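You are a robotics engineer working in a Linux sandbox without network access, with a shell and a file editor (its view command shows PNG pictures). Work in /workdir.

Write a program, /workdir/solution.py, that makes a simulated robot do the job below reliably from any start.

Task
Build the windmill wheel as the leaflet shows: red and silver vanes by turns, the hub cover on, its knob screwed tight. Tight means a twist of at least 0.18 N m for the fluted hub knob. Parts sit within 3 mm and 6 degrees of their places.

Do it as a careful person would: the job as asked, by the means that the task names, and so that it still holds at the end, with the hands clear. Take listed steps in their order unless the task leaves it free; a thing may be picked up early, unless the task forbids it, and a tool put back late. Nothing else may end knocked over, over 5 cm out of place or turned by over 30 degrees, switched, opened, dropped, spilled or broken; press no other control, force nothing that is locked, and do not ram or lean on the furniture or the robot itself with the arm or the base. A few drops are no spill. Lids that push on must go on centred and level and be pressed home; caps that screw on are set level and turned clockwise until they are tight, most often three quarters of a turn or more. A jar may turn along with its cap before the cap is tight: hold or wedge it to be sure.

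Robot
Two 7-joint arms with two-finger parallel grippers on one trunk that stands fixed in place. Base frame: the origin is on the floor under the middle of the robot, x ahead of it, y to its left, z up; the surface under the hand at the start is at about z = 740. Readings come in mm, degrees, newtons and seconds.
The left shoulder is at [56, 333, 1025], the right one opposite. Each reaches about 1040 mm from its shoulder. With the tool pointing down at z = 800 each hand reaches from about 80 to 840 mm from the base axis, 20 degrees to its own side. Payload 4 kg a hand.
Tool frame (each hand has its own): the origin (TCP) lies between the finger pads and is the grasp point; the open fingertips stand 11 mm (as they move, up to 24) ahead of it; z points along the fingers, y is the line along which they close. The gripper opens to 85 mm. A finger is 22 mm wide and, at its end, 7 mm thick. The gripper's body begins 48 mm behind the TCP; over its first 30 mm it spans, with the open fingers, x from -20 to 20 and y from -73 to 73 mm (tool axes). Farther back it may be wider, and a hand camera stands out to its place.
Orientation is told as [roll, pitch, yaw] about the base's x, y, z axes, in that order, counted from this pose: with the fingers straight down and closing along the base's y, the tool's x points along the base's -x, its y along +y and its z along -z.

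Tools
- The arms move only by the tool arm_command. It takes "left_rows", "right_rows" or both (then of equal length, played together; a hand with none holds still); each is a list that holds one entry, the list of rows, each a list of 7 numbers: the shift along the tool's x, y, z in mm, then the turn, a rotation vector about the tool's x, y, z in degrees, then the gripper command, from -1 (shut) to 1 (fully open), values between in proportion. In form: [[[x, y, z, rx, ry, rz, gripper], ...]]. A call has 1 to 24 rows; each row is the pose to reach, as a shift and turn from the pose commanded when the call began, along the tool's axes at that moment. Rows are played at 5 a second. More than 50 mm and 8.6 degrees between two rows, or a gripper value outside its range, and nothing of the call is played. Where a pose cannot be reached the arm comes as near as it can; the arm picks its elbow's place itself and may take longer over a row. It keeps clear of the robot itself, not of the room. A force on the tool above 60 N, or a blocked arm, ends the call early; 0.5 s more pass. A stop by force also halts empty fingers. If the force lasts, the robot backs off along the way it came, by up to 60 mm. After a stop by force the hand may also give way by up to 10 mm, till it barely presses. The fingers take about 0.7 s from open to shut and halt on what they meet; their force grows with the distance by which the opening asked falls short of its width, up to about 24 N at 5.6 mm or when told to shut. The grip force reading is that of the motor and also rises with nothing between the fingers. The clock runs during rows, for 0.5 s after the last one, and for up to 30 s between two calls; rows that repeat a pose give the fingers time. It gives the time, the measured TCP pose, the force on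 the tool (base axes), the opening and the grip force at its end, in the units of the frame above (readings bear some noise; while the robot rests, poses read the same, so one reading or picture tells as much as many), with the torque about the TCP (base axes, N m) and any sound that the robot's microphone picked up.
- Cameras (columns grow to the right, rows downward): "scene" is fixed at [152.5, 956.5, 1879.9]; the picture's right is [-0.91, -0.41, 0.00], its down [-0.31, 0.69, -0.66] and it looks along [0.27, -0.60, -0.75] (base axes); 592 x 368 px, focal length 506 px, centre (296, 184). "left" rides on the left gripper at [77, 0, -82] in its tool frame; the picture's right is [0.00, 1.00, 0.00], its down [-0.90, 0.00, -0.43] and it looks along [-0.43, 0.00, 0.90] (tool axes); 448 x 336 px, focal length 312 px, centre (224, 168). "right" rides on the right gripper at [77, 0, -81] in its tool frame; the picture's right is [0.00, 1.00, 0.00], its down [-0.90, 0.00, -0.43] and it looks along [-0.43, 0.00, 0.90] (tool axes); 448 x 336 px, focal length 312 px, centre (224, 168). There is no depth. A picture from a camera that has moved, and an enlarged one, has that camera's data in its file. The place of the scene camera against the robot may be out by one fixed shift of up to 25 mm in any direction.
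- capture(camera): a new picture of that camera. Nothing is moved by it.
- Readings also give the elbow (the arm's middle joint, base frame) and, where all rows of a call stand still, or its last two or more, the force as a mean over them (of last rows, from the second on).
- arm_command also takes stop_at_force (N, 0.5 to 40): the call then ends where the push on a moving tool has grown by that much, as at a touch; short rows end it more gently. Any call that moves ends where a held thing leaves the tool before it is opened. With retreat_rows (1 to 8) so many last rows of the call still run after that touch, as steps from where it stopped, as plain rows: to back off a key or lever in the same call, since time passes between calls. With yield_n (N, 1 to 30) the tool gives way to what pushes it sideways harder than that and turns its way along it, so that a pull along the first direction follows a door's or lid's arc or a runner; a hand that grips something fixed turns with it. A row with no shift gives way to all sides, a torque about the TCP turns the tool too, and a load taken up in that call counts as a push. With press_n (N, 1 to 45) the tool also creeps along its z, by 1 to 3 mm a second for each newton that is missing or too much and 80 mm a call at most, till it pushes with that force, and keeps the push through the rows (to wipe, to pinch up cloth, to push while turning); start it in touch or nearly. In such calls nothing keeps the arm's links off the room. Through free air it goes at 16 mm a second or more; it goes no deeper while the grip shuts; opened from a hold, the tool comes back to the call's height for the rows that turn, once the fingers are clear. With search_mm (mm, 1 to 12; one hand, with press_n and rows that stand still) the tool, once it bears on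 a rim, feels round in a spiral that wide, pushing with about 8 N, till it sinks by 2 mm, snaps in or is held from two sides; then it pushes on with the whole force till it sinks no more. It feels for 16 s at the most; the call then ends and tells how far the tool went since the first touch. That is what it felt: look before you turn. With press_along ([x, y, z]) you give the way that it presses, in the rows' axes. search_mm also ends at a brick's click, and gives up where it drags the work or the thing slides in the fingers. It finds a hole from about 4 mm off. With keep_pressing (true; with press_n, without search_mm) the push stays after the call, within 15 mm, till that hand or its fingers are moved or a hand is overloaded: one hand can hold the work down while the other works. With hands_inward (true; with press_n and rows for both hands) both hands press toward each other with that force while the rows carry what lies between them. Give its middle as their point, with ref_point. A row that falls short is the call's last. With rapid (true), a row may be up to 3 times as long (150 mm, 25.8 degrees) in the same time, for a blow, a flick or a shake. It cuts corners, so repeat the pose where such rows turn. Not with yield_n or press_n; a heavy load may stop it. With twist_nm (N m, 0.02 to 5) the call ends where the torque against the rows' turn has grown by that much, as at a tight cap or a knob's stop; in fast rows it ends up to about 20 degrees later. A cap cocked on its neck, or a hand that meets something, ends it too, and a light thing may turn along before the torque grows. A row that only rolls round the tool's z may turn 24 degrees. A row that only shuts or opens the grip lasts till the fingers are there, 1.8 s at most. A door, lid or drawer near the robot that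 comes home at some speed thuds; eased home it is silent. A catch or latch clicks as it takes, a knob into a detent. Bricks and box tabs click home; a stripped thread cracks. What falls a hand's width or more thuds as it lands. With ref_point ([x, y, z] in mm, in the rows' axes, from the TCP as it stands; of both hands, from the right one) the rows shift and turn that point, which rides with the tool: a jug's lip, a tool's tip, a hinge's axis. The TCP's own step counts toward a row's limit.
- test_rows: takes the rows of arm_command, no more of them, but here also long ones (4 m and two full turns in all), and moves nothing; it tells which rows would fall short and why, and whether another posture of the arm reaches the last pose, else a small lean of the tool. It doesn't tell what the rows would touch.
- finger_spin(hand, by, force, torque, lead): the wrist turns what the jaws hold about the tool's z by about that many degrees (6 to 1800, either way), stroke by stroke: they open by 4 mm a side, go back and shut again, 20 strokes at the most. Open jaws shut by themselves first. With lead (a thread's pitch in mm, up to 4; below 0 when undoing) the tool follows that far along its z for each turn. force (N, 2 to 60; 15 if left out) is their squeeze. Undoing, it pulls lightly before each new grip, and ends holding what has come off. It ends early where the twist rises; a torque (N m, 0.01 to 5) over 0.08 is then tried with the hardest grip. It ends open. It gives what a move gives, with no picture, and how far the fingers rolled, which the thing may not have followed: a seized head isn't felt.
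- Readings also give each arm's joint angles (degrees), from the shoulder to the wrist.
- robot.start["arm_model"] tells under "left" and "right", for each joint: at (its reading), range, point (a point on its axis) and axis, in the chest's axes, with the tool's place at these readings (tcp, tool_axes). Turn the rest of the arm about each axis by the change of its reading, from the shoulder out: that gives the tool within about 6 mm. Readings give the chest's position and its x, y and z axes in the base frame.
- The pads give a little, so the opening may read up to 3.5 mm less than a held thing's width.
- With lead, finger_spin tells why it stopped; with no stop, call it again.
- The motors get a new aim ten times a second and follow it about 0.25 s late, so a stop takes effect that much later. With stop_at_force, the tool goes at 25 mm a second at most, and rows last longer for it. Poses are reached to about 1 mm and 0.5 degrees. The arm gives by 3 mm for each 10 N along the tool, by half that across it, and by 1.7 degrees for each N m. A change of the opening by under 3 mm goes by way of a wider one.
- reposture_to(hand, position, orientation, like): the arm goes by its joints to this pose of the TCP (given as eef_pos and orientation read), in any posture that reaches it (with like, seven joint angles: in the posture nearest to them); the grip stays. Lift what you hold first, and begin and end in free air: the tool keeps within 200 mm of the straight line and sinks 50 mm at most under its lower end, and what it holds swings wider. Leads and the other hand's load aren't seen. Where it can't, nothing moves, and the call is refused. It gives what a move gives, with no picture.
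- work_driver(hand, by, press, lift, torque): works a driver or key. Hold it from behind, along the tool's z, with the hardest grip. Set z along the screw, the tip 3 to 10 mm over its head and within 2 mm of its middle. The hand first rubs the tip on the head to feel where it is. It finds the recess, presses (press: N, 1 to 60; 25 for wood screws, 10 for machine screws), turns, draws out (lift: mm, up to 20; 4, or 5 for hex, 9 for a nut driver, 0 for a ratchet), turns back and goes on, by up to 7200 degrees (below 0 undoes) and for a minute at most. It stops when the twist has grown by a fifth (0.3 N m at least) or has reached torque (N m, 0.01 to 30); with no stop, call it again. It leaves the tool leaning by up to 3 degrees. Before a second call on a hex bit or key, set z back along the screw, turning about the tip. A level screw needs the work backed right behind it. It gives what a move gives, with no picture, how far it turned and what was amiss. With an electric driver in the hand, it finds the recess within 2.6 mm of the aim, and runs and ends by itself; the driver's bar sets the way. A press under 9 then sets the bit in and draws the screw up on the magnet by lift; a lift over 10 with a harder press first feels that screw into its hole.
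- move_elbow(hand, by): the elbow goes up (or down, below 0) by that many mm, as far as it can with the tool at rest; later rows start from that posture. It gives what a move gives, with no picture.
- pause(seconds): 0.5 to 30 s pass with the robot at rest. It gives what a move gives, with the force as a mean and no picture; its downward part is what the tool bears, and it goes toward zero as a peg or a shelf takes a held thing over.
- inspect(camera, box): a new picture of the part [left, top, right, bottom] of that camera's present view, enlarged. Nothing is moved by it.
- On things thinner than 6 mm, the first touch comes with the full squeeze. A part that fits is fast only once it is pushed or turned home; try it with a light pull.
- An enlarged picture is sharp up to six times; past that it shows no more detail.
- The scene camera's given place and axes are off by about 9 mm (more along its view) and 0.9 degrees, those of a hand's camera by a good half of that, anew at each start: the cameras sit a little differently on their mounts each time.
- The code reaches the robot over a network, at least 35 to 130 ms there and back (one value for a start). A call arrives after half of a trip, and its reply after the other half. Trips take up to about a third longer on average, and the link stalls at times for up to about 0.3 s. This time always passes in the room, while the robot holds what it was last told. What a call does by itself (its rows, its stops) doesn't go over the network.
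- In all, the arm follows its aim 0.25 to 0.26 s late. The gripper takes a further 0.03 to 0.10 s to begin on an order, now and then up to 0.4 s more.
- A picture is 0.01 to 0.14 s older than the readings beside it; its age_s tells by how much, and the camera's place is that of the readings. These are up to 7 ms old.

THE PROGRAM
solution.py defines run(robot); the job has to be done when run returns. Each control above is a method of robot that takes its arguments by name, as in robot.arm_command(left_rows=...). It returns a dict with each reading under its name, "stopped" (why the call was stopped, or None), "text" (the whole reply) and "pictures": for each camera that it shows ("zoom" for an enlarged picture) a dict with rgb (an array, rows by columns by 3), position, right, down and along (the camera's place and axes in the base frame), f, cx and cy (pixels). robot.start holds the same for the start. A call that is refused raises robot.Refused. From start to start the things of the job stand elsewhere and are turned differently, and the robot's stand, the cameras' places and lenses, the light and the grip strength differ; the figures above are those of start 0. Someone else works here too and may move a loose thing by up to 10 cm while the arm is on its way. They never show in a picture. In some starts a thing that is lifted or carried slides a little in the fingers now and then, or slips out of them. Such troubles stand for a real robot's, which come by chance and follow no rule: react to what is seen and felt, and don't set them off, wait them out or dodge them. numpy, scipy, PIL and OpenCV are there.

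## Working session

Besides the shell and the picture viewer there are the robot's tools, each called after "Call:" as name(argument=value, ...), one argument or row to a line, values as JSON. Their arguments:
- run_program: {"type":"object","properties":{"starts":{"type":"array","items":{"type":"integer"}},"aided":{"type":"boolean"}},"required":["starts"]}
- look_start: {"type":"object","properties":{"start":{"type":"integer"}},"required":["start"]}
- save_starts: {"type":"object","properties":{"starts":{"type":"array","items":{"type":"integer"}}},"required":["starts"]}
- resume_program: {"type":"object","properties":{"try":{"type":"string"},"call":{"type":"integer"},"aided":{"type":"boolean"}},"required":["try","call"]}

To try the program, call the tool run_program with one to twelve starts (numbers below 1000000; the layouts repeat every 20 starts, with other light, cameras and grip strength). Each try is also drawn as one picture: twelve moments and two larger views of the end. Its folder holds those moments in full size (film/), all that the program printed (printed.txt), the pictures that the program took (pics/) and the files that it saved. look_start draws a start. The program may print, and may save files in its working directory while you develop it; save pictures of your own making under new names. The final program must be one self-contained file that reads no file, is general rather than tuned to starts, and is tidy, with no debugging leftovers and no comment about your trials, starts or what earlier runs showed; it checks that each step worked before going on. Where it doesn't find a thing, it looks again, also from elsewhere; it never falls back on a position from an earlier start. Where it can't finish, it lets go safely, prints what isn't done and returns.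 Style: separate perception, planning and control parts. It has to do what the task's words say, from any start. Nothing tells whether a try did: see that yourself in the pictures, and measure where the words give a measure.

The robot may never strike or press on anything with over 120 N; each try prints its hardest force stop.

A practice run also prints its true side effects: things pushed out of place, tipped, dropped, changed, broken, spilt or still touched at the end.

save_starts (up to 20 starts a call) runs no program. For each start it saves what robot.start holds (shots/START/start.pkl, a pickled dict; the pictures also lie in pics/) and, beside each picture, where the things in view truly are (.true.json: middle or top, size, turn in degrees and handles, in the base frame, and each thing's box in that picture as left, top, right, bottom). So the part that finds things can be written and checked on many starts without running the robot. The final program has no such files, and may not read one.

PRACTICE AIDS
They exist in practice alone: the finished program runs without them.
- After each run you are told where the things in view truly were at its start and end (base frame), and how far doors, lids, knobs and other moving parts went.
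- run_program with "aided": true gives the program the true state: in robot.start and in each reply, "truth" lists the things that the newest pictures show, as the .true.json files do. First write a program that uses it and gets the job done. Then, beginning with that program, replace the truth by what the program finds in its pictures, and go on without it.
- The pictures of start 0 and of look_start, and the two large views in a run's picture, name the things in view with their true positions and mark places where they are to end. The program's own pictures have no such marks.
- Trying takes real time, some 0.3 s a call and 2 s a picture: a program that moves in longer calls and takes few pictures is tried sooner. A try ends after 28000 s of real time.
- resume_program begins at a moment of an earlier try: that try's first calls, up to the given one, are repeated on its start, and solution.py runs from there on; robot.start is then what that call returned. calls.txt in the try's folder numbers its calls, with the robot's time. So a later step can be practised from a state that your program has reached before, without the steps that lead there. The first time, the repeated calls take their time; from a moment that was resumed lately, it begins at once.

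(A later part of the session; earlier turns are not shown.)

```bash
cd /workdir; cat src/1_geometry.py src/2_models.py
```

```text
"""Builds the windmill wheel: silver vanes, red vanes, hub cover, knob.

The file has six parts: geometry, part models, perception, planning, control
and the job itself. Units are mm, degrees, N and N m; poses are 4 x 4 matrices
in the base frame.
"""
import itertools
from collections import namedtuple
from contextlib import suppress
from dataclasses import dataclass
from functools import cached_property, lru_cache, partial

import cv2
import numpy as np
from scipy.ndimage import map_coordinates
from scipy.optimize import least_squares, linear_sum_assignment
from scipy.spatial import ConvexHull, Delaunay, KDTree
from scipy.spatial.transform import Rotation

# =============================================================================
# Geometry
# =============================================================================

X, Y, Z = np.eye(3)
inv = np.linalg.inv
norm = np.linalg.norm


def make_pose(position=(0, 0, 0), axes=np.eye(3)):
    pose = np.eye(4)
    pose[:3, :3], pose[:3, 3] = axes, position
    return pose


def shift(x, y, z):
    return make_pose((x, y, z))


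def turn(vector):
    """The rotation about the origin that a rotation vector gives."""
    return make_pose(axes=Rotation.from_rotvec(vector, degrees=True).as_matrix())


def turn_about(point, vector):
    return shift(*point) @ turn(vector) @ shift(*-np.asarray(point))


def level_pose(position, yaw=0.0):
    return shift(*position) @ turn(yaw * Z)


def raised(pose, height):
    return shift(0, 0, height) @ pose


def place(pose):
    return pose[:3, 3].copy()


def apply(pose, points):
    return np.asarray(points, float) @ pose[:3, :3].T + pose[:3, 3]


def unit(vectors):
    return vectors / (norm(vectors, axis=-1, keepdims=True) + 1e-12)


def heading(angle):
    """Level unit vectors at these angles from the x axis."""
    angle = np.radians(angle)
    return np.stack([np.cos(angle), np.sin(angle), np.zeros_like(angle)], -1)


def bearing(vector):
    return np.degrees(np.arctan2(vector[1], vector[0]))


def wrap(angle, period=360.0):
    return (angle + period / 2) % period - period / 2


def angle_between(a, b):
    return np.degrees(np.arccos(np.clip(unit(a) @ unit(b), -1, 1)))


def swing(a, b):
    """The shortest rotation vector that takes direction a to direction b."""
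    return unit(np.cross(a, b)) * angle_between(a, b)


def rotation_vector(pose):
    return Rotation.from_matrix(pose[:3, :3]).as_rotvec(degrees=True)


def yaw_of(pose):
    return bearing(pose[:3, 0])


def tilt_of(pose):
    return angle_between(pose[:3, 2], Z)


def distance(a, b):
    return norm(place(a) - place(b))


def level_distance(a, b):
    return norm(a[:2, 3] - b[:2, 3])


def turn_between(a, b):
    return norm(rotation_vector(inv(a) @ b))


def turned_like(pose, other, period):
    """The pose, turned about its own z by whole periods to come nearest to the other's yaw."""
    gap = yaw_of(other) - yaw_of(pose)
    return pose @ turn((gap - wrap(gap, period) if period else gap) * Z)


def blend(a, b, share):
    axes = a @ turn(share * rotation_vector(inv(a) @ b))
    return make_pose(place(a) + share * (place(b) - place(a)), axes[:3, :3])


def grid(xs, ys, zs):
    return np.stack(np.meshgrid(xs, ys, zs, indexing="ij"), -1).reshape(-1, 3).astype(float)


def dot(a, b):
    return np.einsum("...i,...i->...", a, b)


# =============================================================================
# Part models
# =============================================================================

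TABLE = 740.0
TRAY_FLOOR, TRAY_RIM = TABLE + 4, TABLE + 14

# Heights in the wheel count from its foot.
RING_TOP, RING_MIDDLE = 8.0, 114.0
POCKET_FLOOR, POCKET_MIDDLE, HUB_TOP = 8.0, 46.0, 16.0
COVER_SEAT, KNOB_SEAT, THREAD_START, STUD_TOP = 32.0, 52.0, 59.0, 63.0
THREAD_PITCH = 1.25

# A tone tells how the inner side of an edge differs from what lies around it:
# in which colour channel, and whether it is higher (1), lower (-1) or either.
LIGHTNESS, REDNESS, YELLOWNESS = range(3)
TONES = [(LIGHTNESS, -1), (LIGHTNESS, 1), (LIGHTNESS, 0), (REDNESS, 1), (YELLOWNESS, 1),
         (YELLOWNESS, 1)]
DARK, BRIGHT, GREY, RED, WOOD, BROWN = range(len(TONES))

# Points along edges, each with the edge's direction and its two faces' normals.
Edges = namedtuple("Edges", "points along face side tone")


@dataclass(eq=False)
class Shape:
    """The edges by which a thing is seen and the convex solids that it fills."""
    name: str
    edges: Edges
    solids: list
    spots: list = ()  # points on its faces, each with its tone
    period: float = 360.0  # the turn after which it looks the same, 0 if round
    spot_share: float = 0.45  # the share of the spots that must show in their tone

    @cached_property
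    def radius(self):
        return norm(self.edges.points, axis=1).max()

    @cached_property
    def middle(self):
        return (self.edges.points.min(0) + self.edges.points.max(0)) / 2

    @cached_property
    def sparse_edges(self):
        chosen = np.unique(np.linspace(0, len(self.edges.tone) - 1, 140).astype(int))
        return select(self.edges, chosen)


@dataclass(eq=False)
class Thing:
    shape: Shape
    pose: np.ndarray

    @property
    def points(self):
        return apply(self.pose, self.shape.edges.points)

    @property
    def middle(self):
        return apply(self.pose, self.shape.middle)

    def heights_over_faces(self, points):
        local = apply(inv(self.pose), points)
        return [local @ solid[:, :3].T + solid[:, 3] for solid in self.shape.solids]

    def contains(self, points, margin=0.0):
        return np.any([h.max(-1) < margin for h in self.heights_over_faces(points)], axis=0)

    def touches(self, other, margin):
        if distance(self.pose, other.pose) > self.shape.radius + other.shape.radius + margin:
            return False
        return (self.contains(other.points, margin).any()
                or other.contains(self.points, margin).any())

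    def hides(self, eye, points, margin):
        hidden = np.zeros(len(points), bool)
        for start, end in zip(self.heights_over_faces(eye), self.heights_over_faces(points)):
            start, end = start - margin, end - margin
            crossing = np.abs(start) / (np.abs(start - end) + 1e-9)
            enters = np.where(start > 0, np.where(end > 0, 2, crossing), 0).max(1)
            leaves = np.where(end > 0, np.minimum(crossing, 1), 1).min(1)
            hidden |= enters < leaves
        return hidden


def join(edge_sets):
    return Edges(*(np.concatenate(column) for column in zip(*edge_sets)))


def select(edges, chosen):
    return Edges(*(column[chosen] for column in edges))


def moved(pose, edges):
    axes = pose[:3, :3].T
    return Edges(apply(pose, edges.points), edges.along @ axes, edges.face @ axes,
                 edges.side @ axes, edges.tone)


def edge(start, end, face, side, tone, spacing):
    start, end = np.asarray(start, float), np.asarray(end, float)
    count = max(1, round(norm(end - start) / spacing))
    points = start + np.outer((np.arange(count) + 0.5) / count, end - start)
    vectors = (np.tile(vector, (count, 1)) for vector in (unit(end - start), face, side))
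    return Edges(points, *vectors, np.full(count, tone))


def rim(outline, height, tone, spacing, face=Z):
    """The edges round a level face: anticlockwise for a body, clockwise for a hole."""
    corners = outline + height * Z
    return join(edge(a, b, face, unit(np.cross(b - a, Z)), tone, spacing)
                for a, b in zip(corners, np.roll(corners, -1, 0)))


def prism(outline, bottom, top, tone, spacing):
    """The edges of an upright prism; only sharp corners give upright edges."""
    sides = unit(np.cross(np.roll(outline, -1, 0) - outline, Z))
    uprights = [edge(corner + bottom * Z, corner + top * Z, before, after, tone, spacing)
                for corner, before, after in zip(outline, np.roll(sides, 1, 0), sides)
                if before @ after < 0.5 and top - bottom > spacing]
    return join([rim(outline, top, tone, spacing),
                 rim(outline, bottom, tone, spacing, -Z), *uprights])


def printed(outline, tone, spacing):
    """The edges of a flat figure, which show from every side."""
    edges = rim(outline, 0, tone, spacing)
    return edges._replace(side=0.01 * edges.side - Z)


def solid(outline, bottom, top, pose=np.eye(4)):
    corners = np.vstack([outline + bottom * Z, outline + top * Z])
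    return np.unique(ConvexHull(apply(pose, corners)).equations.round(5), axis=0)


def circle(radius, corners):
    return radius * heading((np.arange(corners) + 0.5) * 360 / corners)


def polygon(*corners):
    return np.array([(x, y, 0) for x, y in corners], float)


def rectangle(x0, x1, y0, y1):
    return polygon((x0, y0), (x1, y0), (x1, y1), (x0, y1))


def wheel_shape():
    """The frame, with a pocket on its x axis."""
    spoke = join(edge((74, 4 * way, 6), (100, 4 * way, 6), Z, way * Y, DARK, 3) for way in (-1, 1))
    pocket = rim(rectangle(32.9, 59.3, -8.25, 8.25)[::-1], HUB_TOP, BRIGHT, 4)
    sector = join([pocket, moved(turn(22.5 * Z), spoke)])
    edges = [prism(circle(123.05, 96), 0, RING_TOP, DARK, 4),
             rim(circle(105.1, 64)[::-1], RING_TOP, DARK, 5),
             rim(circle(66.3, 16), HUB_TOP, BROWN, 3),
             *(moved(turn(45 * k * Z), sector) for k in range(8))]
    solids = [solid(circle(122, 32), 0, 5), solid(circle(66.3, 16), 0, HUB_TOP),
              solid(circle(4.3, 8), 0, STUD_TOP)]
    spots = [(HUB_TOP * Z + 22 * heading(angle), BROWN) for angle in range(0, 360, 90)]
    spots += [(RING_TOP * Z + RING_MIDDLE * heading(angle), DARK) for angle in range(22, 360, 45)]
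    return Shape("wheel frame", join(edges), solids, spots, 45, 0.6)


def vane_shape(name, tone):
    """A vane, counted from the foot of its wooden block, with x along the blade."""
    block = rectangle(-11.7, 12, -6.9, 6.9)
    tip = [(99.8 - 5.5 * share ** 2, 35.15 * share) for share in np.linspace(-1, 1, 7)]
    blade = polygon((12, -9.37), *tip, (12, 9.37))
    pitched = shift(0, 0, 14.5) @ turn(14.44 * X)
    edges = join([prism(block, 0, 24, WOOD, 3), moved(pitched, printed(blade, tone, 3))])
    x, z = edges.points[:, 0], edges.points[:, 2]
    free = (np.abs(x - 12) > 0.1) | (z > 17)
    solids = [solid(block, 0, 24), solid(blade, -0.6, 0.6, pitched)]
    spots = [((x, 0, 20), WOOD) for x in (0, -6, 6)]
    spots += [(point, tone) for point in apply(pitched, polygon((50, 0), (80, -18), (80, 18)))]
    return Shape(name, select(edges, free), solids, spots, spot_share=0.8)


def cover_shape():
    plate, boss = circle(60.1, 72), circle(16.6, 24)
    edges = [prism(plate, 0, 3.3, BRIGHT, 5), rim(boss, 20, GREY, 5),
             rim(circle(4.5, 12)[::-1], 20, BRIGHT, 3)]
    solids = [solid(plate[::3], 0, 3.3), solid(boss, 0, 20)]
    return Shape("hub cover", join(edges), solids, [(p + 3 * Z, BRIGHT) for p in circle(48, 8)], 0)


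def knob_shape():
    angles = np.arange(48) * 7.5
    head = heading(angles) * (15.9 + 0.7 * np.cos(np.radians(8 * angles)))[:, None]
    collar = circle(10, 16)
    edges = [prism(head, 11.5, 23, DARK, 2), rim(collar, 0, DARK, 4, -Z)]
    solids = [solid(circle(15.4, 16), 11.5, 23), solid(collar, 0, 11.5)]
    return Shape("knob", join(edges), solids, [(p + 17 * Z, DARK) for p in circle(9, 4)], 45)


def leaflet_shape():
    """The leaning sheet, counted from the middle of its foot, with x to its back."""
    sheet = rectangle(-210, 210, 0, 297)
    figures = [(126, 63, 52, 52), (-25, 69, 58, 44), (-152, 187, 45, 34)]
    edges = [printed(sheet, BRIGHT, 10)]
    edges += [printed(circle(1, 24) * (a, b, 0) + (x, y, 0), DARK, 20) for x, y, a, b in figures]
    leaning = turn(-90 * Z) @ turn(63 * X)
    profile = polygon((0, 0), (193, 0), (135, 265))
    spots = [(point, BRIGHT) for point in apply(leaning, grid([-190, -90, 60, 190], [22], [0]))]
    return Shape("leaflet", moved(leaning, join(edges)), [solid(profile, -210, 210, turn(90 * X))],
                 spots)


def assembly_shape(things):
    """Several things as one shape, with what can be seen of them from above."""
    def uncovered(points, owner):
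        return ~np.any([thing.hides(5000 * Z, points, 1) for thing in things if thing is not owner], 0)

    edges = [select(moved(thing.pose, thing.shape.edges), uncovered(thing.points, thing))
             for thing in things]
    spots = [(apply(thing.pose, point), tone) for thing in things for point, tone in thing.shape.spots[::3]
             if uncovered(apply(thing.pose, [point]), thing)[0]]
    solids = [faces @ inv(thing.pose) for thing in things for faces in thing.shape.solids]
    return Shape("wheel", join(edges), solids, spots, spot_share=0.75)


def fingertip(opening):
    """How far the fingertips stand ahead of the TCP."""
    return np.interp(opening, [21, 42, 64, 85], [24, 22.2, 18, 10.8])


@lru_cache(maxsize=None)
def hand_shape(opening, with_body=True):
    """The gripper in its tool frame, from profiles in the plane of the fingers."""
    gap, tip = opening / 2, fingertip(opening)
    pad = rectangle(gap, gap + 7.5, tip - 38, tip)
    back = polygon((gap + 5, tip - 50), (gap + 25, tip - 50), (gap + 13, tip - 19),
                   (gap + 5, tip - 19))
    links = polygon((5, -85), (55 + gap / 2.4, -85), (gap + 33, tip - 52), (gap + 14, tip - 37),
                    (gap + 1, tip - 37))
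    profiles = [(outline * (way, 1, 1), -half, half) for way in (-1, 1)
                for outline, half in ((pad, 11), (back, 10), (links, 20))]
    if with_body:
        profiles += [(rectangle(-46, 46, -330, -78), -46, 46),
                     (rectangle(-52, 52, -125, -70), 46, 104)]
    upright = make_pose(axes=np.column_stack([Y, Z, X]))
    edges = moved(upright, join(prism(*profile, DARK, 8) for profile in profiles))
    return Shape("hand", edges, [solid(*profile, upright) for profile in profiles])


WHEEL, COVER, KNOB, LEAFLET = wheel_shape(), cover_shape(), knob_shape(), leaflet_shape()
SILVER_VANE, RED_VANE = vane_shape("silver vane", GREY), vane_shape("red vane", RED)
VANES = (SILVER_VANE, RED_VANE)
PARTS = (*VANES, COVER, KNOB)  # in the leaflet's order
```

```bash
cd /workdir; cat src/3_perception.py
```

```text
# =============================================================================
# Perception
# =============================================================================

# How far a fitted pose may stray from its first guess, in the part's own axes:
# three shifts, then three turns.
ON_TABLE = (30, 30, 0.3, 0.1, 0.1, 20)
UNCALIBRATED = (30, 30, 12, 1.5, 1.5, 20)
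LYING = (15, 15, 4, 8, 8, 20)
SEATED = (3, 3, 0.4, 0.4, 0.4, 3)
IN_FINGERS = (2, 0.7, 3, 0.7, 10, 0.7)  # in the tool's axes, about the pinch

FAINT_EDGE = {DARK: 0.03, BRIGHT: 0.015, GREY: 0.003, RED: 0.02, WOOD: 0.015, BROWN: 0.015}
DIRECTIONS = 16
TABLE_DEPTH, TABLE_WIDTH = (200, 1050), (-760, 760)  # the part of the room that is searched
TABLE_CELLS = KDTree(grid(np.arange(*TABLE_DEPTH, 4), np.arange(*TABLE_WIDTH, 4), [TABLE]))

Matches = namedtuple("Matches", "view points tones pixels normals weights offsets")
Sighting = namedtuple("Sighting", "shape pose support count")


def white_balanced(rgb):
    """The picture without its colour cast, judged by the things that are nearly grey."""
    pixels = rgb[::4, ::4].reshape(-1, 3) + 1
    cast = np.ones(3)
    for limit in (0.4, 0.15):
        lightness = pixels.mean(1)
        grey = (np.ptp(pixels / cast, axis=1) < limit * lightness) & (lightness > 45)
        if grey.sum() > 200:
            cast = np.median(pixels[grey] / lightness[grey, None], axis=0)
    return (rgb / cast).astype(np.float32)


class View:
    """A picture of a hand camera, with the fingers that stand in it."""

    def __init__(self, picture, mount, fingers):
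        axes = np.column_stack([picture[key] for key in ("right", "down", "along")])
        self.reported = make_pose(picture["position"], Rotation.from_matrix(axes).as_matrix())
        self.pose = self.reported @ mount
        self.fingers = fingers
        self.focal = picture["f"]
        self.centre = np.array([picture["cx"], picture["cy"]]) - 0.5
        red, green, blue = cv2.split(white_balanced(np.asarray(picture["rgb"], np.float32)))
        self.size = np.array(red.shape[::-1])
        self.channels = [cv2.GaussianBlur(channel, (0, 0), blur) for channel, blur in
                         (((red + green + blue) / 3, 0.7), (red - green, 1.0), (green - blue, 1.0))]
        self.level = cv2.GaussianBlur(self.channels[LIGHTNESS], (0, 0), 3) + 15
        self.gradients = [[cv2.Scharr(channel, -1, *order, scale=1 / 32)
                           for order in ((1, 0), (0, 1))] for channel in self.channels]
        self.grain = [np.median(np.hypot(*gradient)) for gradient in self.gradients]
        self.edge_maps = {}

    @property
    def eye(self):
        return place(self.pose)

    @cached_property
    def tone_masks(self):
        lightness, redness, yellowness = self.channels
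        redness, yellowness = redness / (lightness + 15), yellowness / (lightness + 15)
        grey = np.hypot(redness, yellowness) < 0.2
        light = np.percentile(lightness, 80)
        masks = {DARK: grey & (lightness < 0.6 * light), BRIGHT: grey & (lightness > 0.7 * light),
                 GREY: grey, RED: (redness > 0.3) & (redness > 2 * yellowness),
                 WOOD: (yellowness > 0.13) & (redness > 0.04) & (redness < 1.08 * yellowness),
                 BROWN: (yellowness > 0.1) & (redness > yellowness) & (redness < 2.5 * yellowness)}
        return np.array([masks[tone] for tone in range(len(TONES))])

    @cached_property
    def plain(self):
        """Where the picture is grey and has no edge."""
        slope = np.hypot(*self.gradients[LIGHTNESS])
        return self.tone_masks[GREY] & (slope < 0.025 * self.level + 2 * self.grain[LIGHTNESS])

    def pixels_of(self, camera_points):
        depth = np.maximum(camera_points[..., 2:], 1e-3)
        return self.centre + self.focal * camera_points[..., :2] / depth

    def project(self, points, poses):
        """Where points of a part show, for one pose of it or for a stack of poses."""
        local = inv(self.pose) @ poses
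        turned = points @ local[..., :3, :3].swapaxes(-1, -2)
        return self.pixels_of(turned + local[..., None, :3, 3])

    def scale_at(self, point):
        """Pixels to the mm."""
        return self.focal / max(apply(inv(self.pose), point)[2], 60)

    def covers(self, pixels, border=3):
        return np.all((pixels >= border) & (pixels < self.size - border - 1), axis=-1)

    def shows(self, points):
        return self.covers(self.project(points, np.eye(4))) & self.unhidden(points, [])

    def indices(self, pixels):
        whole = np.clip(pixels + 0.5, 0, self.size - 1).astype(int)
        return whole[..., 1], whole[..., 0]

    def unhidden(self, points, others):
        return ~np.any([thing.hides(self.eye, points, 1.5) for thing in (self.fingers, *others)], 0)

    def outline(self, edges, poses):
        """The edges' pixels and outward directions, and which of them form the outline."""
        local = inv(self.pose) @ poses
        sight = inv(local)[..., None, :3, 3] - edges.points
        across = np.cross(sight, edges.along)
        across *= np.sign(dot(across, edges.face + edges.side))[..., None]
        normals = unit(across @ local[..., :2, :3].swapaxes(-1, -2))
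        pixels = self.project(edges.points, poses)
        shown = dot(sight, edges.face) * dot(sight, edges.side) < 0
        return pixels, normals, shown & self.covers(pixels)

    def edge_strength(self, tone, dx, dy, level, normal):
        """The slope across an edge of this tone, and the trust in it from 0 to 1."""
        channel, sign = TONES[tone]
        slope = -(dx * normal[0] + dy * normal[1])
        slope = sign * slope if sign else np.abs(slope)
        clear = np.maximum(slope - 1.2 * np.abs(dx * normal[1] - dy * normal[0]), 0) ** 2
        return slope, clear / (clear + (FAINT_EDGE[tone] * level + self.grain[channel]) ** 2)

    def edge_profiles(self, tones, probes, normals):
        slopes, trust = np.zeros((2, *probes.shape[:2]))
        for tone in np.unique(tones):
            rows = tones == tone
            where = [probes[rows, :, 1], probes[rows, :, 0]]
            sampled = [map_coordinates(image, where, order=2, prefilter=False, mode="nearest")
                       for image in (*self.gradients[TONES[tone][0]], self.level)]
            slopes[rows], trust[rows] = self.edge_strength(tone, *sampled, normals[rows].T[..., None])
        return slopes, trust

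    def edge_map(self, tone, slack):
        """For each direction, the trust in the best edge within `slack` pixels."""
        if (tone, slack) not in self.edge_maps:
            disc = cv2.getStructuringElement(cv2.MORPH_ELLIPSE, (2 * slack + 1,) * 2)
            layers = []
            for normal in heading(np.arange(DIRECTIONS) * 360 / DIRECTIONS).astype(np.float32):
                _, trust = self.edge_strength(tone, *self.gradients[TONES[tone][0]], self.level, normal)
                layers.append(cv2.GaussianBlur(cv2.dilate(trust, disc), (0, 0), slack / 2))
            self.edge_maps[tone, slack] = np.array(layers, np.float16)
        return self.edge_maps[tone, slack]


def match_edges(view, thing, others, reach):
    """Looks for the picture's edge within `reach` pixels of each point of the outline."""
    edges, points = thing.shape.edges, thing.points
    pixels, normals, shown = view.outline(edges, thing.pose)
    shown[shown] = (view.unhidden(points[shown], others)
                    & ~thing.hides(view.eye, points[shown], -0.7))
    pixels, normals = pixels[shown], normals[shown]
    steps = np.arange(-np.ceil(reach) - 1, np.ceil(reach) + 1.1, 0.5)
    probes = pixels[:, None] + steps[:, None] * normals[:, None]
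    slopes, trust = view.edge_profiles(edges.tone[shown], probes, normals)
    before, middle, after = slopes[:, :-2], slopes[:, 1:-1], slopes[:, 2:]
    steps, trust = steps[1:-1], trust[:, 1:-1] * ((middle > before) & (middle >= after))
    merit = trust * np.sqrt(np.abs(middle)) * np.exp(-(steps / reach) ** 2)
    best = np.arange(len(pixels)), merit.argmax(1)
    peak = (after - before)[best] / (np.abs(2 * middle - before - after)[best] + 1e-9)
    offsets = steps[best[1]] + 0.25 * np.clip(peak, -1, 1)
    return Matches(view, edges.points[shown], edges.tone[shown],
                   pixels + offsets[:, None] * normals, normals, trust[best], offsets)


def edge_errors(matches, camera, pose, tolerance):
    """How far the outline is off its matches; what exceeds the tolerance counts ever less."""
    pixels = matches.view.pixels_of(apply(inv(camera) @ pose, matches.points))
    errors = dot(pixels - matches.pixels, matches.normals) / tolerance
    return np.sign(errors) * np.sqrt(matches.weights * np.log1p(errors ** 2))


def nudged(pose, change):
    return pose @ shift(*change[:3]) @ turn(change[3:])


def support_of(matches, slack=1.5):
    """The share of the outline that the picture bears out."""
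    borne_out = matches.weights * np.exp(-(matches.offsets / slack) ** 2)
    return borne_out.sum() / max(len(borne_out), 1)


def fit(shape, guess, views, others, spread, reach=6.0, offset=np.eye(4)):
    """Fits a shape's outline to the pictures, from a guess that is good to `reach` mm.

    With an offset, the guess is the pose of what carries the shape.
    """
    change = np.zeros(6)
    scales = [view.scale_at(place(guess @ offset)) for view in views]

    def matches_within(mm):
        thing = Thing(shape, nudged(guess, change) @ offset)
        return [match_edges(view, thing, others, max(mm * scale, 2.0))
                for view, scale in zip(views, scales)]

    def errors(trial, found, tolerance):
        pose = nudged(guess, trial) @ offset
        return np.concatenate([trial / spread,
                               *(edge_errors(m, m.view.pose, pose, tolerance) for m in found)])

    for mm in reach * np.array([1, 0.7, 0.4, 0.2, 0]):
        change = least_squares(errors, change, method="lm", ftol=1e-4, max_nfev=120,
                               args=(matches_within(mm), 0.6 + mm * max(scales) / 4)).x
    worst = min(matches_within(0), key=support_of)
    return Sighting(shape, nudged(guess, change) @ offset, support_of(worst), len(worst.points))


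def best_fit(shape, guess, views, others, spread, offset=np.eye(4)):
    """The best of a narrow fit and wider ones; the knob's flutes may stand any way."""
    offsets = [offset @ turn(yaw * Z) for yaw in ((0, 15, -15) if shape is KNOB else (0,))]
    return max((fit(shape, guess, views, others, spread, reach, start)
                for reach in (2, 5, 10) for start in offsets), key=lambda found: found.support)


def colour_scores(view, shape, poses):
    """For each pose, the share of the shape's spots that have their colour."""
    points, tones = (np.array(column) for column in zip(*shape.spots))
    pixels = view.project(points, poses)
    return np.mean(view.tone_masks[(tones, *view.indices(pixels))] & view.covers(pixels), axis=1)


def outline_scores(view, shape, poses, slack):
    """For each pose, how much of the outline has a fitting edge nearby."""
    edges = shape.sparse_edges
    pixels, normals, shown = view.outline(edges, poses)
    angles = np.arctan2(normals[..., 1], normals[..., 0]) * DIRECTIONS / (2 * np.pi)
    where = np.array([np.round(angles).astype(int) % DIRECTIONS, *view.indices(pixels)])
    trust = np.zeros(shown.shape)
    for tone in np.unique(edges.tone):
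        columns = edges.tone == tone
        trust[:, columns] = view.edge_map(tone, slack)[tuple(where[:, :, columns])]
    return np.sum(trust * shown, axis=1) / (shown.sum(1) + 10)


def search(view, shape, places, turns, others, spread, step, tries=4):
    """Tries the shape at every place in every turn and fits the most promising poses."""
    poses = [np.empty((0, 4, 4))]
    for axes in turns:
        trials = np.tile(axes, (len(places), 1, 1))
        trials[:, :3, 3] += places
        poses.append(trials[colour_scores(view, shape, trials) >= shape.spot_share])
    poses = np.concatenate(poses)
    if not len(poses):
        return []
    slack = int(np.ceil(0.8 * step * view.scale_at(np.median(poses[:, :3, 3], axis=0))))
    scores = np.concatenate([outline_scores(view, shape, poses[i:i + 2000], slack)
                             for i in range(0, len(poses), 2000)])
    sightings = []
    while len(sightings) < tries and scores.max() > 0.25:
        guess = poses[scores.argmax()]
        scores[norm(poses[:, :2, 3] - guess[:2, 3], axis=1) < 20] = 0
        sightings.append(fit(shape, guess, [view], others, spread, 2 * step))
    return sorted(sightings, key=lambda sighting: -sighting.support)


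def convincing(sighting, support=0.68):
    return sighting.support >= support and sighting.count >= 35


def places_in(view, shape, step, heights):
    """The places over the table at which the shape would show in the picture."""
    places = grid(np.arange(*TABLE_DEPTH, step), np.arange(*TABLE_WIDTH, step), heights)
    pixels = view.project(places + 20 * Z, np.eye(4))
    shown = view.covers(pixels, -150 if shape is LEAFLET else 0)
    if shape in VANES or shape is KNOB:
        shown &= view.tone_masks[shape.spots[0][1]][view.indices(pixels)]
    return places[shown]


def find_wheel(view, shape, spread):
    turns = [turn(yaw * Z) for yaw in np.arange(0, shape.period, 4.5)]
    sightings = search(view, shape, places_in(view, shape, 8, [TABLE]), turns, [], spread, 8, 2)
    return next((s for s in sightings if convincing(s, 0.5) and s.count > 180), None)


def find_leaflet(view):
    places = places_in(view, LEAFLET, 10, [TABLE])
    turns = [turn(yaw * Z) for yaw in range(-24, 25, 4)]
    sightings = search(view, LEAFLET, places[places[:, 0] > 550], turns, [], ON_TABLE, 10, 2)
    return next((sighting for sighting in sightings if convincing(sighting, 0.4)), None)


def find_parts(view, shape, others):
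    """All the loose parts of this shape that the picture shows, the clearest first."""
    step = {COVER: 6, KNOB: 3}.get(shape, 4)
    places = places_in(view, shape, step, [TRAY_FLOOR])
    places = places[view.unhidden(places + 20 * Z, others)]
    turns = [turn(yaw * Z) for yaw in (range(0, 360, 5) if shape in VANES else [0])]
    sightings = search(view, shape, places, turns, others, LYING, step, 6 if shape in VANES else 3)
    return [sighting for sighting in sightings if convincing(sighting)]


def calibrate(views, wheel_poses):
    """Finds how the camera sits on its mount from the wheel's pose in several pictures.

    Returns the correction, the wheel's pose and the worst picture's error in pixels.
    """
    first = level_pose((*wheel_poses[0][:2, 3], TABLE), yaw_of(wheel_poses[0]))
    found = [match_edges(view, Thing(WHEEL, turned_like(pose, first, WHEEL.period)), [], 2.0)
             for view, pose in zip(views, wheel_poses)]
    spread = np.array([8, 8, 12, 1, 1, 1, *ON_TABLE])

    def picture_errors(trial, tolerance):
        mount, wheel = nudged(np.eye(4), trial[:6]), nudged(first, trial[6:])
        return [edge_errors(m, m.view.reported @ mount, wheel, tolerance) for m in found]

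    change = np.zeros(12)
    for tolerance in (20, 4, 1, 0.5):
        change = least_squares(lambda t: np.concatenate([t / spread, *picture_errors(t, tolerance)]),
                               change, method="lm").x
    worst = max(np.median(np.abs(errors)) for errors in picture_errors(change, 1.0))
    return nudged(np.eye(4), change[:6]), nudged(first, change[6:]), worst


@dataclass(eq=False)
class Seat:
    """The place of one part in the wheel."""
    shape: Shape
    offset: np.ndarray
    entry: float  # how far above its seat the part first meets the wheel
    filled: bool = False


class Scene:
    """What is known of the things on the table."""

    def __init__(self):
        self.wheel = self.leaflet = None
        self.wheel_lost = False
        self.loose = []
        self.landmarks = np.empty((0, 3))  # where things have lain, so that there is table
        self.bare = np.zeros(len(TABLE_CELLS.data), bool)
        pocket = shift(POCKET_MIDDLE, 0, POCKET_FLOOR)
        self.seats = [Seat(VANES[k % 2], turn(45 * k * Z) @ pocket, HUB_TOP - POCKET_FLOOR)
                      for k in range(8)]
        self.seats += [Seat(COVER, shift(0, 0, COVER_SEAT), STUD_TOP - COVER_SEAT),
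                       Seat(KNOB, shift(0, 0, THREAD_START), STUD_TOP - THREAD_START)]

    def pose_of(self, seat):
        return self.wheel.pose @ seat.offset

    def open_seats(self, shape):
        return [seat for seat in self.seats if seat.shape is shape and not seat.filled]

    def filled_seats(self):
        return [seat for seat in self.seats if seat.filled]

    def lying(self, shape):
        return [part for part in self.loose if part.shape is shape]

    def is_missing(self, shape):
        return len(self.open_seats(shape)) > len(self.lying(shape))

    def mounted(self, wheel_pose, without=None):
        return [Thing(seat.shape, wheel_pose @ seat.offset) for seat in self.filled_seats()
                if seat is not without]

    def things(self, without=None):
        known = [self.wheel, self.leaflet, *self.loose]
        known += self.mounted(self.wheel.pose, without) if self.wheel else []
        return [thing for thing in known if thing and thing is not without]

    def is_bare(self, points):
        if self.wheel_lost and norm(points - place(self.wheel.pose), axis=1).min() < 230:
            return False
        return self.bare[TABLE_CELLS.query(points * (1, 1, 0) + TABLE * Z)[1]].all()

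    def lift_off(self, part):
        self.loose.remove(part)
        if tilt_of(part.pose) < 4 and part.pose[2, 3] < TRAY_FLOOR + 3:
            self.bare |= part.contains(TABLE_CELLS.data + 12 * Z, 15)

    def forget_near(self, point):
        self.loose = [part for part in self.loose if norm(place(part.pose)[:2] - point[:2]) > 110]

    def take_in(self, view):
        """Learns what a picture from high above shows."""
        if view.shows(self.wheel.points).mean() > 0.8:
            self.locate_wheel(view)
        for shape in reversed(PARTS):
            self.add_parts(view, shape)
        cells = TABLE_CELLS.data
        shown = view.shows(cells)
        self.bare[shown] = view.plain[view.indices(view.project(cells[shown], np.eye(4)))]

    def track_wheel(self, view, in_front=(), guess=None):
        """Measures the wheel anew, provided that it has moved only a little."""
        guess = self.wheel.pose if guess is None else guess
        for reach in (3, 10):
            others = [*self.mounted(guess), *self.loose, *in_front]
            sighting = fit(WHEEL, guess, [view], others, ON_TABLE, reach)
            self.wheel_lost = not convincing(sighting, 0.55)
            if not self.wheel_lost:
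                self.wheel.pose = level_pose((*sighting.pose[:2, 3], TABLE), yaw_of(sighting.pose))
                break
        return not self.wheel_lost

    def locate_wheel(self, view):
        """Measures the wheel anew, wherever it is in a picture from high above."""
        parts = self.mounted(np.eye(4))
        shape = assembly_shape([Thing(WHEEL, np.eye(4)), *parts]) if parts else WHEEL
        if not self.track_wheel(view) and (found := find_wheel(view, shape, ON_TABLE)):
            self.track_wheel(view, guess=turned_like(found.pose, self.wheel.pose, shape.period))
        return not self.wheel_lost

    def add_parts(self, view, shape):
        for sighting in find_parts(view, shape, self.things()) if self.is_missing(shape) else ():
            known = any(distance(sighting.pose, thing.pose) < 12 for thing in self.things(self.wheel))
            if self.is_missing(shape) and not known:
                self.loose.append(Thing(shape, sighting.pose))
                self.landmarks = np.vstack([self.landmarks, self.loose[-1].points])

    def track_part(self, views, part):
        """Measures a loose part anew; forgets it if it is no longer there."""
        sighting = best_fit(part.shape, part.pose, views, self.things(part), LYING)
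        if convincing(sighting, 0.6):
            part.pose = sighting.pose
        else:
            self.loose.remove(part)
            self.add_parts(views[-1], part.shape)
        return part in self.loose

    def shows_seated(self, view, seat):
        """Whether the picture shows the seat's part level and in its place."""
        target = Thing(seat.shape, self.pose_of(seat))
        level, free = (best_fit(seat.shape, target.pose, [view], self.things(seat), spread)
                       for spread in (SEATED, LYING))
        return (level.support > max(free.support - 0.2, 0.45)
                and norm(Thing(seat.shape, level.pose).middle - target.middle) < 2.5)


def measure_load(view, tool, load):
    """Where a held part sits in the tool frame, or None if the picture does not tell."""
    pinch = shift(0, 0, 18)
    best = best_fit(load.shape, tool @ pinch, [view], [], IN_FINGERS, inv(pinch) @ load.pose)
    return inv(tool) @ best.pose if best.support > 0.45 and best.count > 10 else None
```

```bash
cd /workdir; cat src/4_planning.py
```

```text
# =============================================================================
# Planning
# =============================================================================

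SIDES = {"left": 1, "right": -1}
SHOULDERS = {side: np.array([60, 330 * sign, 1025]) for side, sign in SIDES.items()}
UPPER_ARM, FOREARM, WRIST_TO_TCP = 420.8, 314.4, 309.5
CAMERA_PLACE, CAMERA_TILT = np.array([77, 0, -82]), 25.5
ARM_GAP = 160  # between the middle lines of the two arms
CLEAR_HEIGHT = TABLE + STUD_TOP + 10  # whatever travels stays above this

# How a part is gripped: its width there, the openings for taking it and for
# letting it go, and where the fingertips lie in the part's frame.
Grip = namedtuple("Grip", "width taking leaving tips")
GRIPS = {SILVER_VANE: Grip(14, 30, 20, (-1.5, 0, 12)), RED_VANE: Grip(14, 30, 20, (-1.5, 0, 12)),
         COVER: Grip(33, 52, 46, (0, 0, 7)), KNOB: Grip(32, 48, 46, (0, 0, 10))}

Choice = namedtuple("Choice", "cost tool part")
NO_CHOICE = Choice(np.inf, None, None)
# `hold` is the tool in the part's frame. Without a seat, the part is only to be
# laid down at a better place.
Transfer = namedtuple("Transfer", "side part hold seat")
# `grip` and `rest` are the two tools in the wheel's frame.
Screwing = namedtuple("Screwing", "turner grip stroke holder rest")


def other_side(side):
    return "left" if side == "right" else "right"


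def tool_pose(position, facing, lean=(0, 0, 0)):
    """Fingers down with the camera toward `facing`, then leant by a rotation vector."""
    return shift(*position) @ turn(lean) @ turn(facing * Z) @ turn(180 * X)


def lean_of(tool):
    return swing(-Z, tool[:3, 2])


def facing_of(tool):
    return yaw_of(turn(-lean_of(tool)) @ tool)


def twist_of(side, tool):
    """How far the camera is turned from facing away from the shoulder."""
    return wrap(facing_of(tool) - bearing(wrist_of(side, tool)))


def wrist_of(side, tool):
    """Where the wrist is, counted from the shoulder."""
    return apply(tool, -WRIST_TO_TCP * Z) - SHOULDERS[side]


def forearm_axes(wrist):
    """The directions along the forearm and to its underside, with the elbow up."""
    span, outward = norm(wrist), unit(wrist * (1, 1, 0))
    cosine = (FOREARM ** 2 + span ** 2 - UPPER_ARM ** 2) / (2 * FOREARM * span)
    slope = np.arcsin(wrist[2] / span) - np.arccos(np.clip(cosine, -1, 1))
    return np.cos(slope) * outward + np.sin(slope) * Z, np.sin(slope) * outward - np.cos(slope) * Z


def arm_line(side, tool):
    """Points along the arm from the shoulder to the gripper, with the elbow up."""
    wrist = wrist_of(side, tool)
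    joints = [0 * Z, wrist - FOREARM * forearm_axes(wrist)[0], wrist, wrist + 150 * tool[:3, 2]]
    return SHOULDERS[side] + np.linspace(joints[:-1], joints[1:], 10).reshape(-1, 3)


def strain(side, tool):
    """How near a pose brings the arm to its limits, elbow up; infinite beyond them."""
    axis, wrist = tool[:3, 2], wrist_of(side, tool)
    span = norm(wrist)
    if not 280 < span < 724 or norm(wrist[:2]) < 130:
        return np.inf
    forearm, underside = forearm_axes(wrist)
    bend, roll = angle_between(forearm, axis), abs(bearing(forearm @ tool[:3, :3]))
    if axis @ underside < 0.15 or bend > 112 or roll > 168:
        return np.inf
    return max(span - 695, 0) / 20 + max(roll - 140, 0) / 40 + max(30 - bend, 0) / 20


def swivel_of(side, tool, elbow):
    """How far the elbow has swung away from its highest place."""
    wrist = wrist_of(side, tool)
    return angle_between(np.cross(wrist, elbow - SHOULDERS[side]), np.cross(wrist, Z))


def rest_pose(side):
    return tool_pose((400, 520 * SIDES[side], 960), 0)


def overhead_pose(spot, height, facing):
    """The tool pose that has the camera look straight down on a spot."""
    tool = tool_pose((spot[0], spot[1], TABLE + height), facing) @ turn(CAMERA_TILT * Y)
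    return tool @ shift(*-CAMERA_PLACE)


def lowest_point(things):
    return min(thing.points[:, 2].min() for thing in things)


def is_free(things, obstacles, margin=1.0):
    """Whether nothing touches; the leaflet and the other hand are given a wider berth."""
    return not any(thing.touches(other, 12 if other.shape.name in ("leaflet", "hand") else margin)
                   for thing in things for other in obstacles)


def plan_look(scene, spot, height, sides=SIDES, facing=None):
    """The arm and the pose for a picture from above, or None."""
    options = []
    for side, angle in itertools.product(sides, range(-180, 180, 30)):
        tool = overhead_pose(spot, height, angle)
        wanted = -90 * SIDES[side] if facing is None else facing
        cost = strain(side, tool) + abs(wrap(angle - wanted)) / 180 - spot[1] * SIDES[side] / 500
        if cost < np.inf and is_free([Thing(hand_shape(85), tool)], scene.things()):
            options.append((cost, side, tool))
    return min(options, key=lambda option: option[0])[1:] if options else None


def calibration_poses(side, wheel):
    """Poses that show the wheel from near and far, from three sides and off their own axis."""
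    for twist, height, offset in ((-80, 150, 35), (0, 190, -10), (90, 250, 40)):
        centre = place(wheel.pose)
        ahead = bearing(centre - SHOULDERS[side])
        facing = ahead + twist * SIDES[side]
        upright = tool_pose(centre + height * Z + offset * heading(facing), facing)
        leant = (turn_about(centre, lean * heading(ahead - 90)) @ upright for lean in range(0, 36, 3))
        yield from itertools.islice((tool for tool in leant if strain(side, tool) < 0.5), 1)


def pitched_grasp(tips, facing, pitch, width):
    """The tool, pitched about its closing line, with the fingertips' low corner level with `tips`."""
    tool = tool_pose(np.add(tips, 11 * abs(np.sin(np.radians(pitch))) * Z), facing)
    return tool @ turn(pitch * Y) @ shift(0, 0, -fingertip(width))


@lru_cache(maxsize=None)
def holds(shape):
    """The ways to hold a part: the arm, the tool in the part's frame, and how awkward that is."""
    grip = GRIPS[shape]
    facings = (0, 180) if shape in VANES else (0,)
    pitches = (0, 10, -10, 20, -20, 28, -28) if shape in VANES else (0, 12, 24, 36, -12)
    return [(side, pitched_grasp(grip.tips, facing, pitch, grip.width), (pitch / 20) ** 2 + facing / 60)
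            for side, facing, pitch in itertools.product(SIDES, facings, pitches)]


def settled_in_fingers(shape, pose):
    """A part's pose in the tool frame once the pads have squared and centred it."""
    tips = apply(pose, GRIPS[shape].tips)
    across = unit(np.cross(pose[:3, 2], X)) if shape not in VANES else pose[:3, 1]
    squared = turn_about(tips, swing(across, np.sign(across[1]) * Y)) @ pose
    return shift(0, -tips[1], 0) @ squared


def equivalents(shape, pose):
    return [pose @ turn(yaw * Z) for yaw in np.arange(0, 360, shape.period or 22.5)]


def best_choice(side, choices, opening, obstacles):
    """The cheapest choice that the arm reaches from above and that leaves the hand room."""
    rated = [choice._replace(cost=choice.cost + max(strain(side, choice.tool), strain(side, raised(choice.tool, 70))))
             for choice in choices]
    for choice in sorted(rated, key=lambda choice: choice.cost):
        if choice.cost < np.inf and is_free([Thing(hand_shape(opening), choice.tool)], obstacles):
            return choice
    return NO_CHOICE


def taking_pose(shape, tool):
    """The pose, raised as far as needed to keep the fingertips off a tray's rim."""
    if shape is COVER:
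        return tool
    fingers = Thing(hand_shape(GRIPS[shape].taking, False), tool)
    return raised(tool, np.clip(TRAY_RIM + 1.5 - lowest_point([fingers]), 0, 4.5))


def taking_choice(scene, side, part, hold):
    """Where the reach asks for it, the pads may meet a vane askew; it rights itself in them."""
    tips = GRIPS[part.shape].tips
    skews = (0, 6, -6, 12, -12, 20, -20) if part.shape in VANES else (0,)
    choices = [Choice((skew / 7) ** 2 + lift, raised(pose @ turn_about(tips, skew * X) @ hold, lift), pose)
               for pose in equivalents(part.shape, part.pose) for skew in skews for lift in (0, 4)]
    if part.shape not in VANES:
        choices = [c._replace(cost=c.cost + abs(twist_of(side, c.tool)) / 500) for c in choices]
    return best_choice(side, choices, GRIPS[part.shape].taking, scene.things(part))


def leaving_choice(side, shape, hold, goal, obstacles):
    choices = [Choice(abs(twist_of(side, pose @ hold)) / 500, pose @ hold, pose)
               for pose in equivalents(shape, goal)]
    return best_choice(side, choices, GRIPS[shape].leaving, obstacles)


def leaving_costs(scene, seat):
    """For each way to hold the seat's part, how awkward it is to bring it home so."""
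    obstacles = [thing for thing in scene.things() if thing not in scene.loose]
    return np.array([cost + leaving_choice(side, seat.shape, hold, scene.pose_of(seat), obstacles).cost
                     for side, hold, cost in holds(seat.shape)])


def in_the_way(scene, part):
    """Whether a loose part lies on the wheel or where a blade is to come."""
    blades = [Thing(seat.shape, scene.pose_of(seat)) for shape in VANES for seat in scene.open_seats(shape)]
    return (norm(part.points[:, :2] - scene.wheel.pose[:2, 3], axis=1).min() < RING_MIDDLE
            or not is_free([part], blades))


def plan_transfer(scene, shape):
    """Shares out the loose parts of one shape among their seats and picks the next to move."""
    parts, seats = scene.lying(shape), scene.open_seats(shape)
    blockers = [part for part in scene.loose if in_the_way(scene, part)]
    takes = {part: [taking_choice(scene, side, part, hold) for side, hold, _ in holds(part.shape)]
             for part in parts + blockers}

    def transfer(part, seat, extra_costs):
        k = np.argmin([take.cost + extra for take, extra in zip(takes[part], extra_costs)])
        side, hold, _ = holds(part.shape)[k]
        if takes[part][k].cost + extra_costs[k] < np.inf:
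            return Transfer(side, part, hold, seat)
        return transfer(part, None, [cost for _, _, cost in holds(part.shape)]) if seat else None

    leaves = np.array([leaving_costs(scene, seat) for seat in seats])
    costs = np.array([[take.cost for take in takes[part]] for part in parts])[:, None] + leaves
    pairs = zip(*linear_sum_assignment(np.minimum(costs.min(2), 40)))
    options = [transfer(parts[i], seats[j], leaves[j]) for i, j in pairs if parts[i] in blockers
               or is_free([Thing(shape, scene.pose_of(seats[j]))], blockers)]
    options += [transfer(part, None, [cost for _, _, cost in holds(part.shape)])
                for part in blockers if part not in parts]
    return max(filter(None, options), default=None,
               key=lambda option: (option.part in blockers, bool(option.seat), option.part.middle[2]))


def plan_resting(scene, side, part, hold):
    """The tool pose that leaves a held part on bare table, where it can be taken home from."""
    shape, obstacles = part.shape, scene.things()
    costs = np.min([leaving_costs(scene, seat) for seat in scene.open_seats(shape)], axis=0)
    onward = [holds(shape)[k] for k in costs.argsort()[:3]]
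    table = Delaunay(np.vstack([scene.landmarks, scene.wheel.points])[:, :2])
    spots = grid(np.arange(*TABLE_DEPTH, 20), np.arange(*TABLE_WIDTH, 20), [TABLE])
    spots = sorted(spots[table.find_simplex(spots[:, :2]) >= 0], key=lambda spot: norm(spot - part.middle))
    for spot, yaw in itertools.product(spots, range(0, 360, 30) if shape in VANES else [0]):
        laid = Thing(shape, level_pose(spot, yaw))
        if (scene.is_bare(laid.points) and (table.find_simplex(laid.points[:, :2]) >= 0).all()
                and is_free([laid], obstacles, 25)):
            choice = leaving_choice(side, shape, hold, laid.pose, obstacles)
            if choice.cost < 1 and any(taking_choice(scene, next_side, laid, next_hold).cost < 1
                                       for next_side, next_hold, _ in onward):
                return choice.tool
    return None


def viewing_pose(scene, side, tool, thing, aside):
    """A pose like the tool's, above the clear height, that shows all of a thing from close by."""
    hand = hand_shape(85)
    centred = make_pose(thing.middle, tool[:3, :3]) @ shift(-15, 0, -75)
    for share, way in itertools.product((1, 0.6, 0.3, 0), (1, -1, 0)):
        pose = blend(raised(tool, 40), centred, share) @ shift(0, way * aside, 0)
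        pose = raised(pose, max(CLEAR_HEIGHT + 15 - lowest_point([Thing(hand, pose)]), 0))
        if strain(side, pose) < np.inf and is_free([Thing(hand, pose)], scene.things()):
            break
    return pose


def ring_rests():
    """Tool poses in the wheel's frame with the shut fingertips on the ring between two vanes."""
    for facing, lean in itertools.product((0, 90, 180, 270), (18, 26, 36, 46)):
        tool = tool_pose((0, 0, 0), facing, lean * Y)
        tips = Thing(hand_shape(0, False), tool).points
        lowest = tips[tips[:, 2] < tips[:, 2].min() + 0.1].mean(0)
        for gap in np.arange(22.5, 360, 45):
            yield turn(gap * Z) @ shift(*((RING_MIDDLE, 0, RING_TOP) - lowest)) @ tool


def knob_sweeps():
    """Ways to turn the knob: how awkward each is, its stroke, and its poses in the wheel's frame."""
    tips = np.add(GRIPS[KNOB].tips, KNOB_SEAT * Z)
    for pitch, stroke in itertools.product((0, 12, 24, 36), (135, 90, 45)):
        for facing in range(0, 360, 15):
            grip = pitched_grasp(tips, facing, pitch, GRIPS[KNOB].width)
            yield pitch / 8 + 270 / stroke, stroke, [turn(-angle * Z) @ grip for angle in
                                                     np.arange(0, stroke + 1, 22.5)]


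def plan_screwing(scene, failed):
    """One hand turns the knob while the other rests on the ring, unlike in the failed plans."""
    wheel, options = scene.wheel.pose, []
    for turner, (cost, stroke, sweep) in itertools.product(SIDES, knob_sweeps()):
        sweep = wheel @ sweep
        cost += (abs(twist_of(turner, sweep[len(sweep) // 2])) / 90
                 + max(strain(turner, raised(tool, lift)) for tool in sweep for lift in (0, 50))
                 + sum((plan.turner, plan.stroke) == (turner, stroke) for plan in failed))
        options += [(cost, turner, stroke, sweep)] if cost < np.inf else []
    rests = [Choice(norm(lean_of(rest)) / 40 + sum(distance(rest, plan.rest) < 30 for plan in failed),
                    wheel @ rest, None) for rest in ring_rests()]
    for _, turner, stroke, sweep in sorted(options, key=lambda option: option[0]):
        holder = other_side(turner)
        hands = [Thing(hand_shape(GRIPS[KNOB].leaving + 14), tool)
                 for tool in (*sweep, raised(sweep[0], 50))]
        arm = KDTree(np.vstack([arm_line(turner, hand.pose) for hand in hands]))
        apart = [rest._replace(cost=rest.cost + SIDES[turner] * (rest.tool - wheel)[1, 3] / 100)
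                 for rest in rests if arm.query(arm_line(holder, rest.tool))[0].min() > ARM_GAP]
        rest = best_choice(holder, apart, 0, [*hands, *scene.things(scene.wheel)])
        if rest is not NO_CHOICE and is_free(hands, scene.things(scene.seats[-1])):
            return Screwing(turner, inv(wheel) @ sweep[0], stroke, holder, inv(wheel) @ rest.tool)
    return None


def in_rows(path, step=40.0, turn_step=7.5):
    """Poses along a path, given as a function from 0 to 1, that are close enough to be rows."""
    marks = [path(share) for share in np.linspace(0, 1, 9)]
    rate = max(max(distance(a, b) / step, turn_between(a, b) / turn_step) for a, b in zip(marks, marks[1:]))
    count = max(int(np.ceil(8 * rate)), 1)
    return [path((k + 1) / count) for k in range(count)]


def plan_route(side, start, goal, wrist_roll, bodies, obstacles):
    """Rows through free air that keep the wrist within its range, or None.

    `bodies` are the hand and its load in the tool frame. Where the straight way
    is blocked, the route bows up and toward the robot.
    """
    first_twist = wrist_roll + wrap(twist_of(side, start) - wrist_roll)
    ends = np.array([[*place(tool), *lean_of(tool), twist]
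                     for tool, twist in ((start, first_twist), (goal, twist_of(side, goal)))])

    def path(share, bow):
        state = ends[0] + share * (ends[1] - ends[0])
        position = state[:3] + bow * np.sin(np.pi * share)
        return tool_pose(position, state[6] - twist_of(side, tool_pose(position, 0, state[3:6])), state[3:6])

    def placed(tool):
        return [Thing(body.shape, tool @ body.pose) for body in bodies]

    obstacles = [thing for thing in obstacles if is_free(placed(start) + placed(goal), [thing], 5)]
    for bow in (0 * Z, 15 * Z, 40 * Z, 20 * Z - 60 * X, 40 * Z - 120 * X, 100 * Z - 180 * X):
        rows = in_rows(lambda share: path(share, bow))
        if all(is_free(placed(tool), obstacles, 4) for tool in rows):
            return rows
    return None
```

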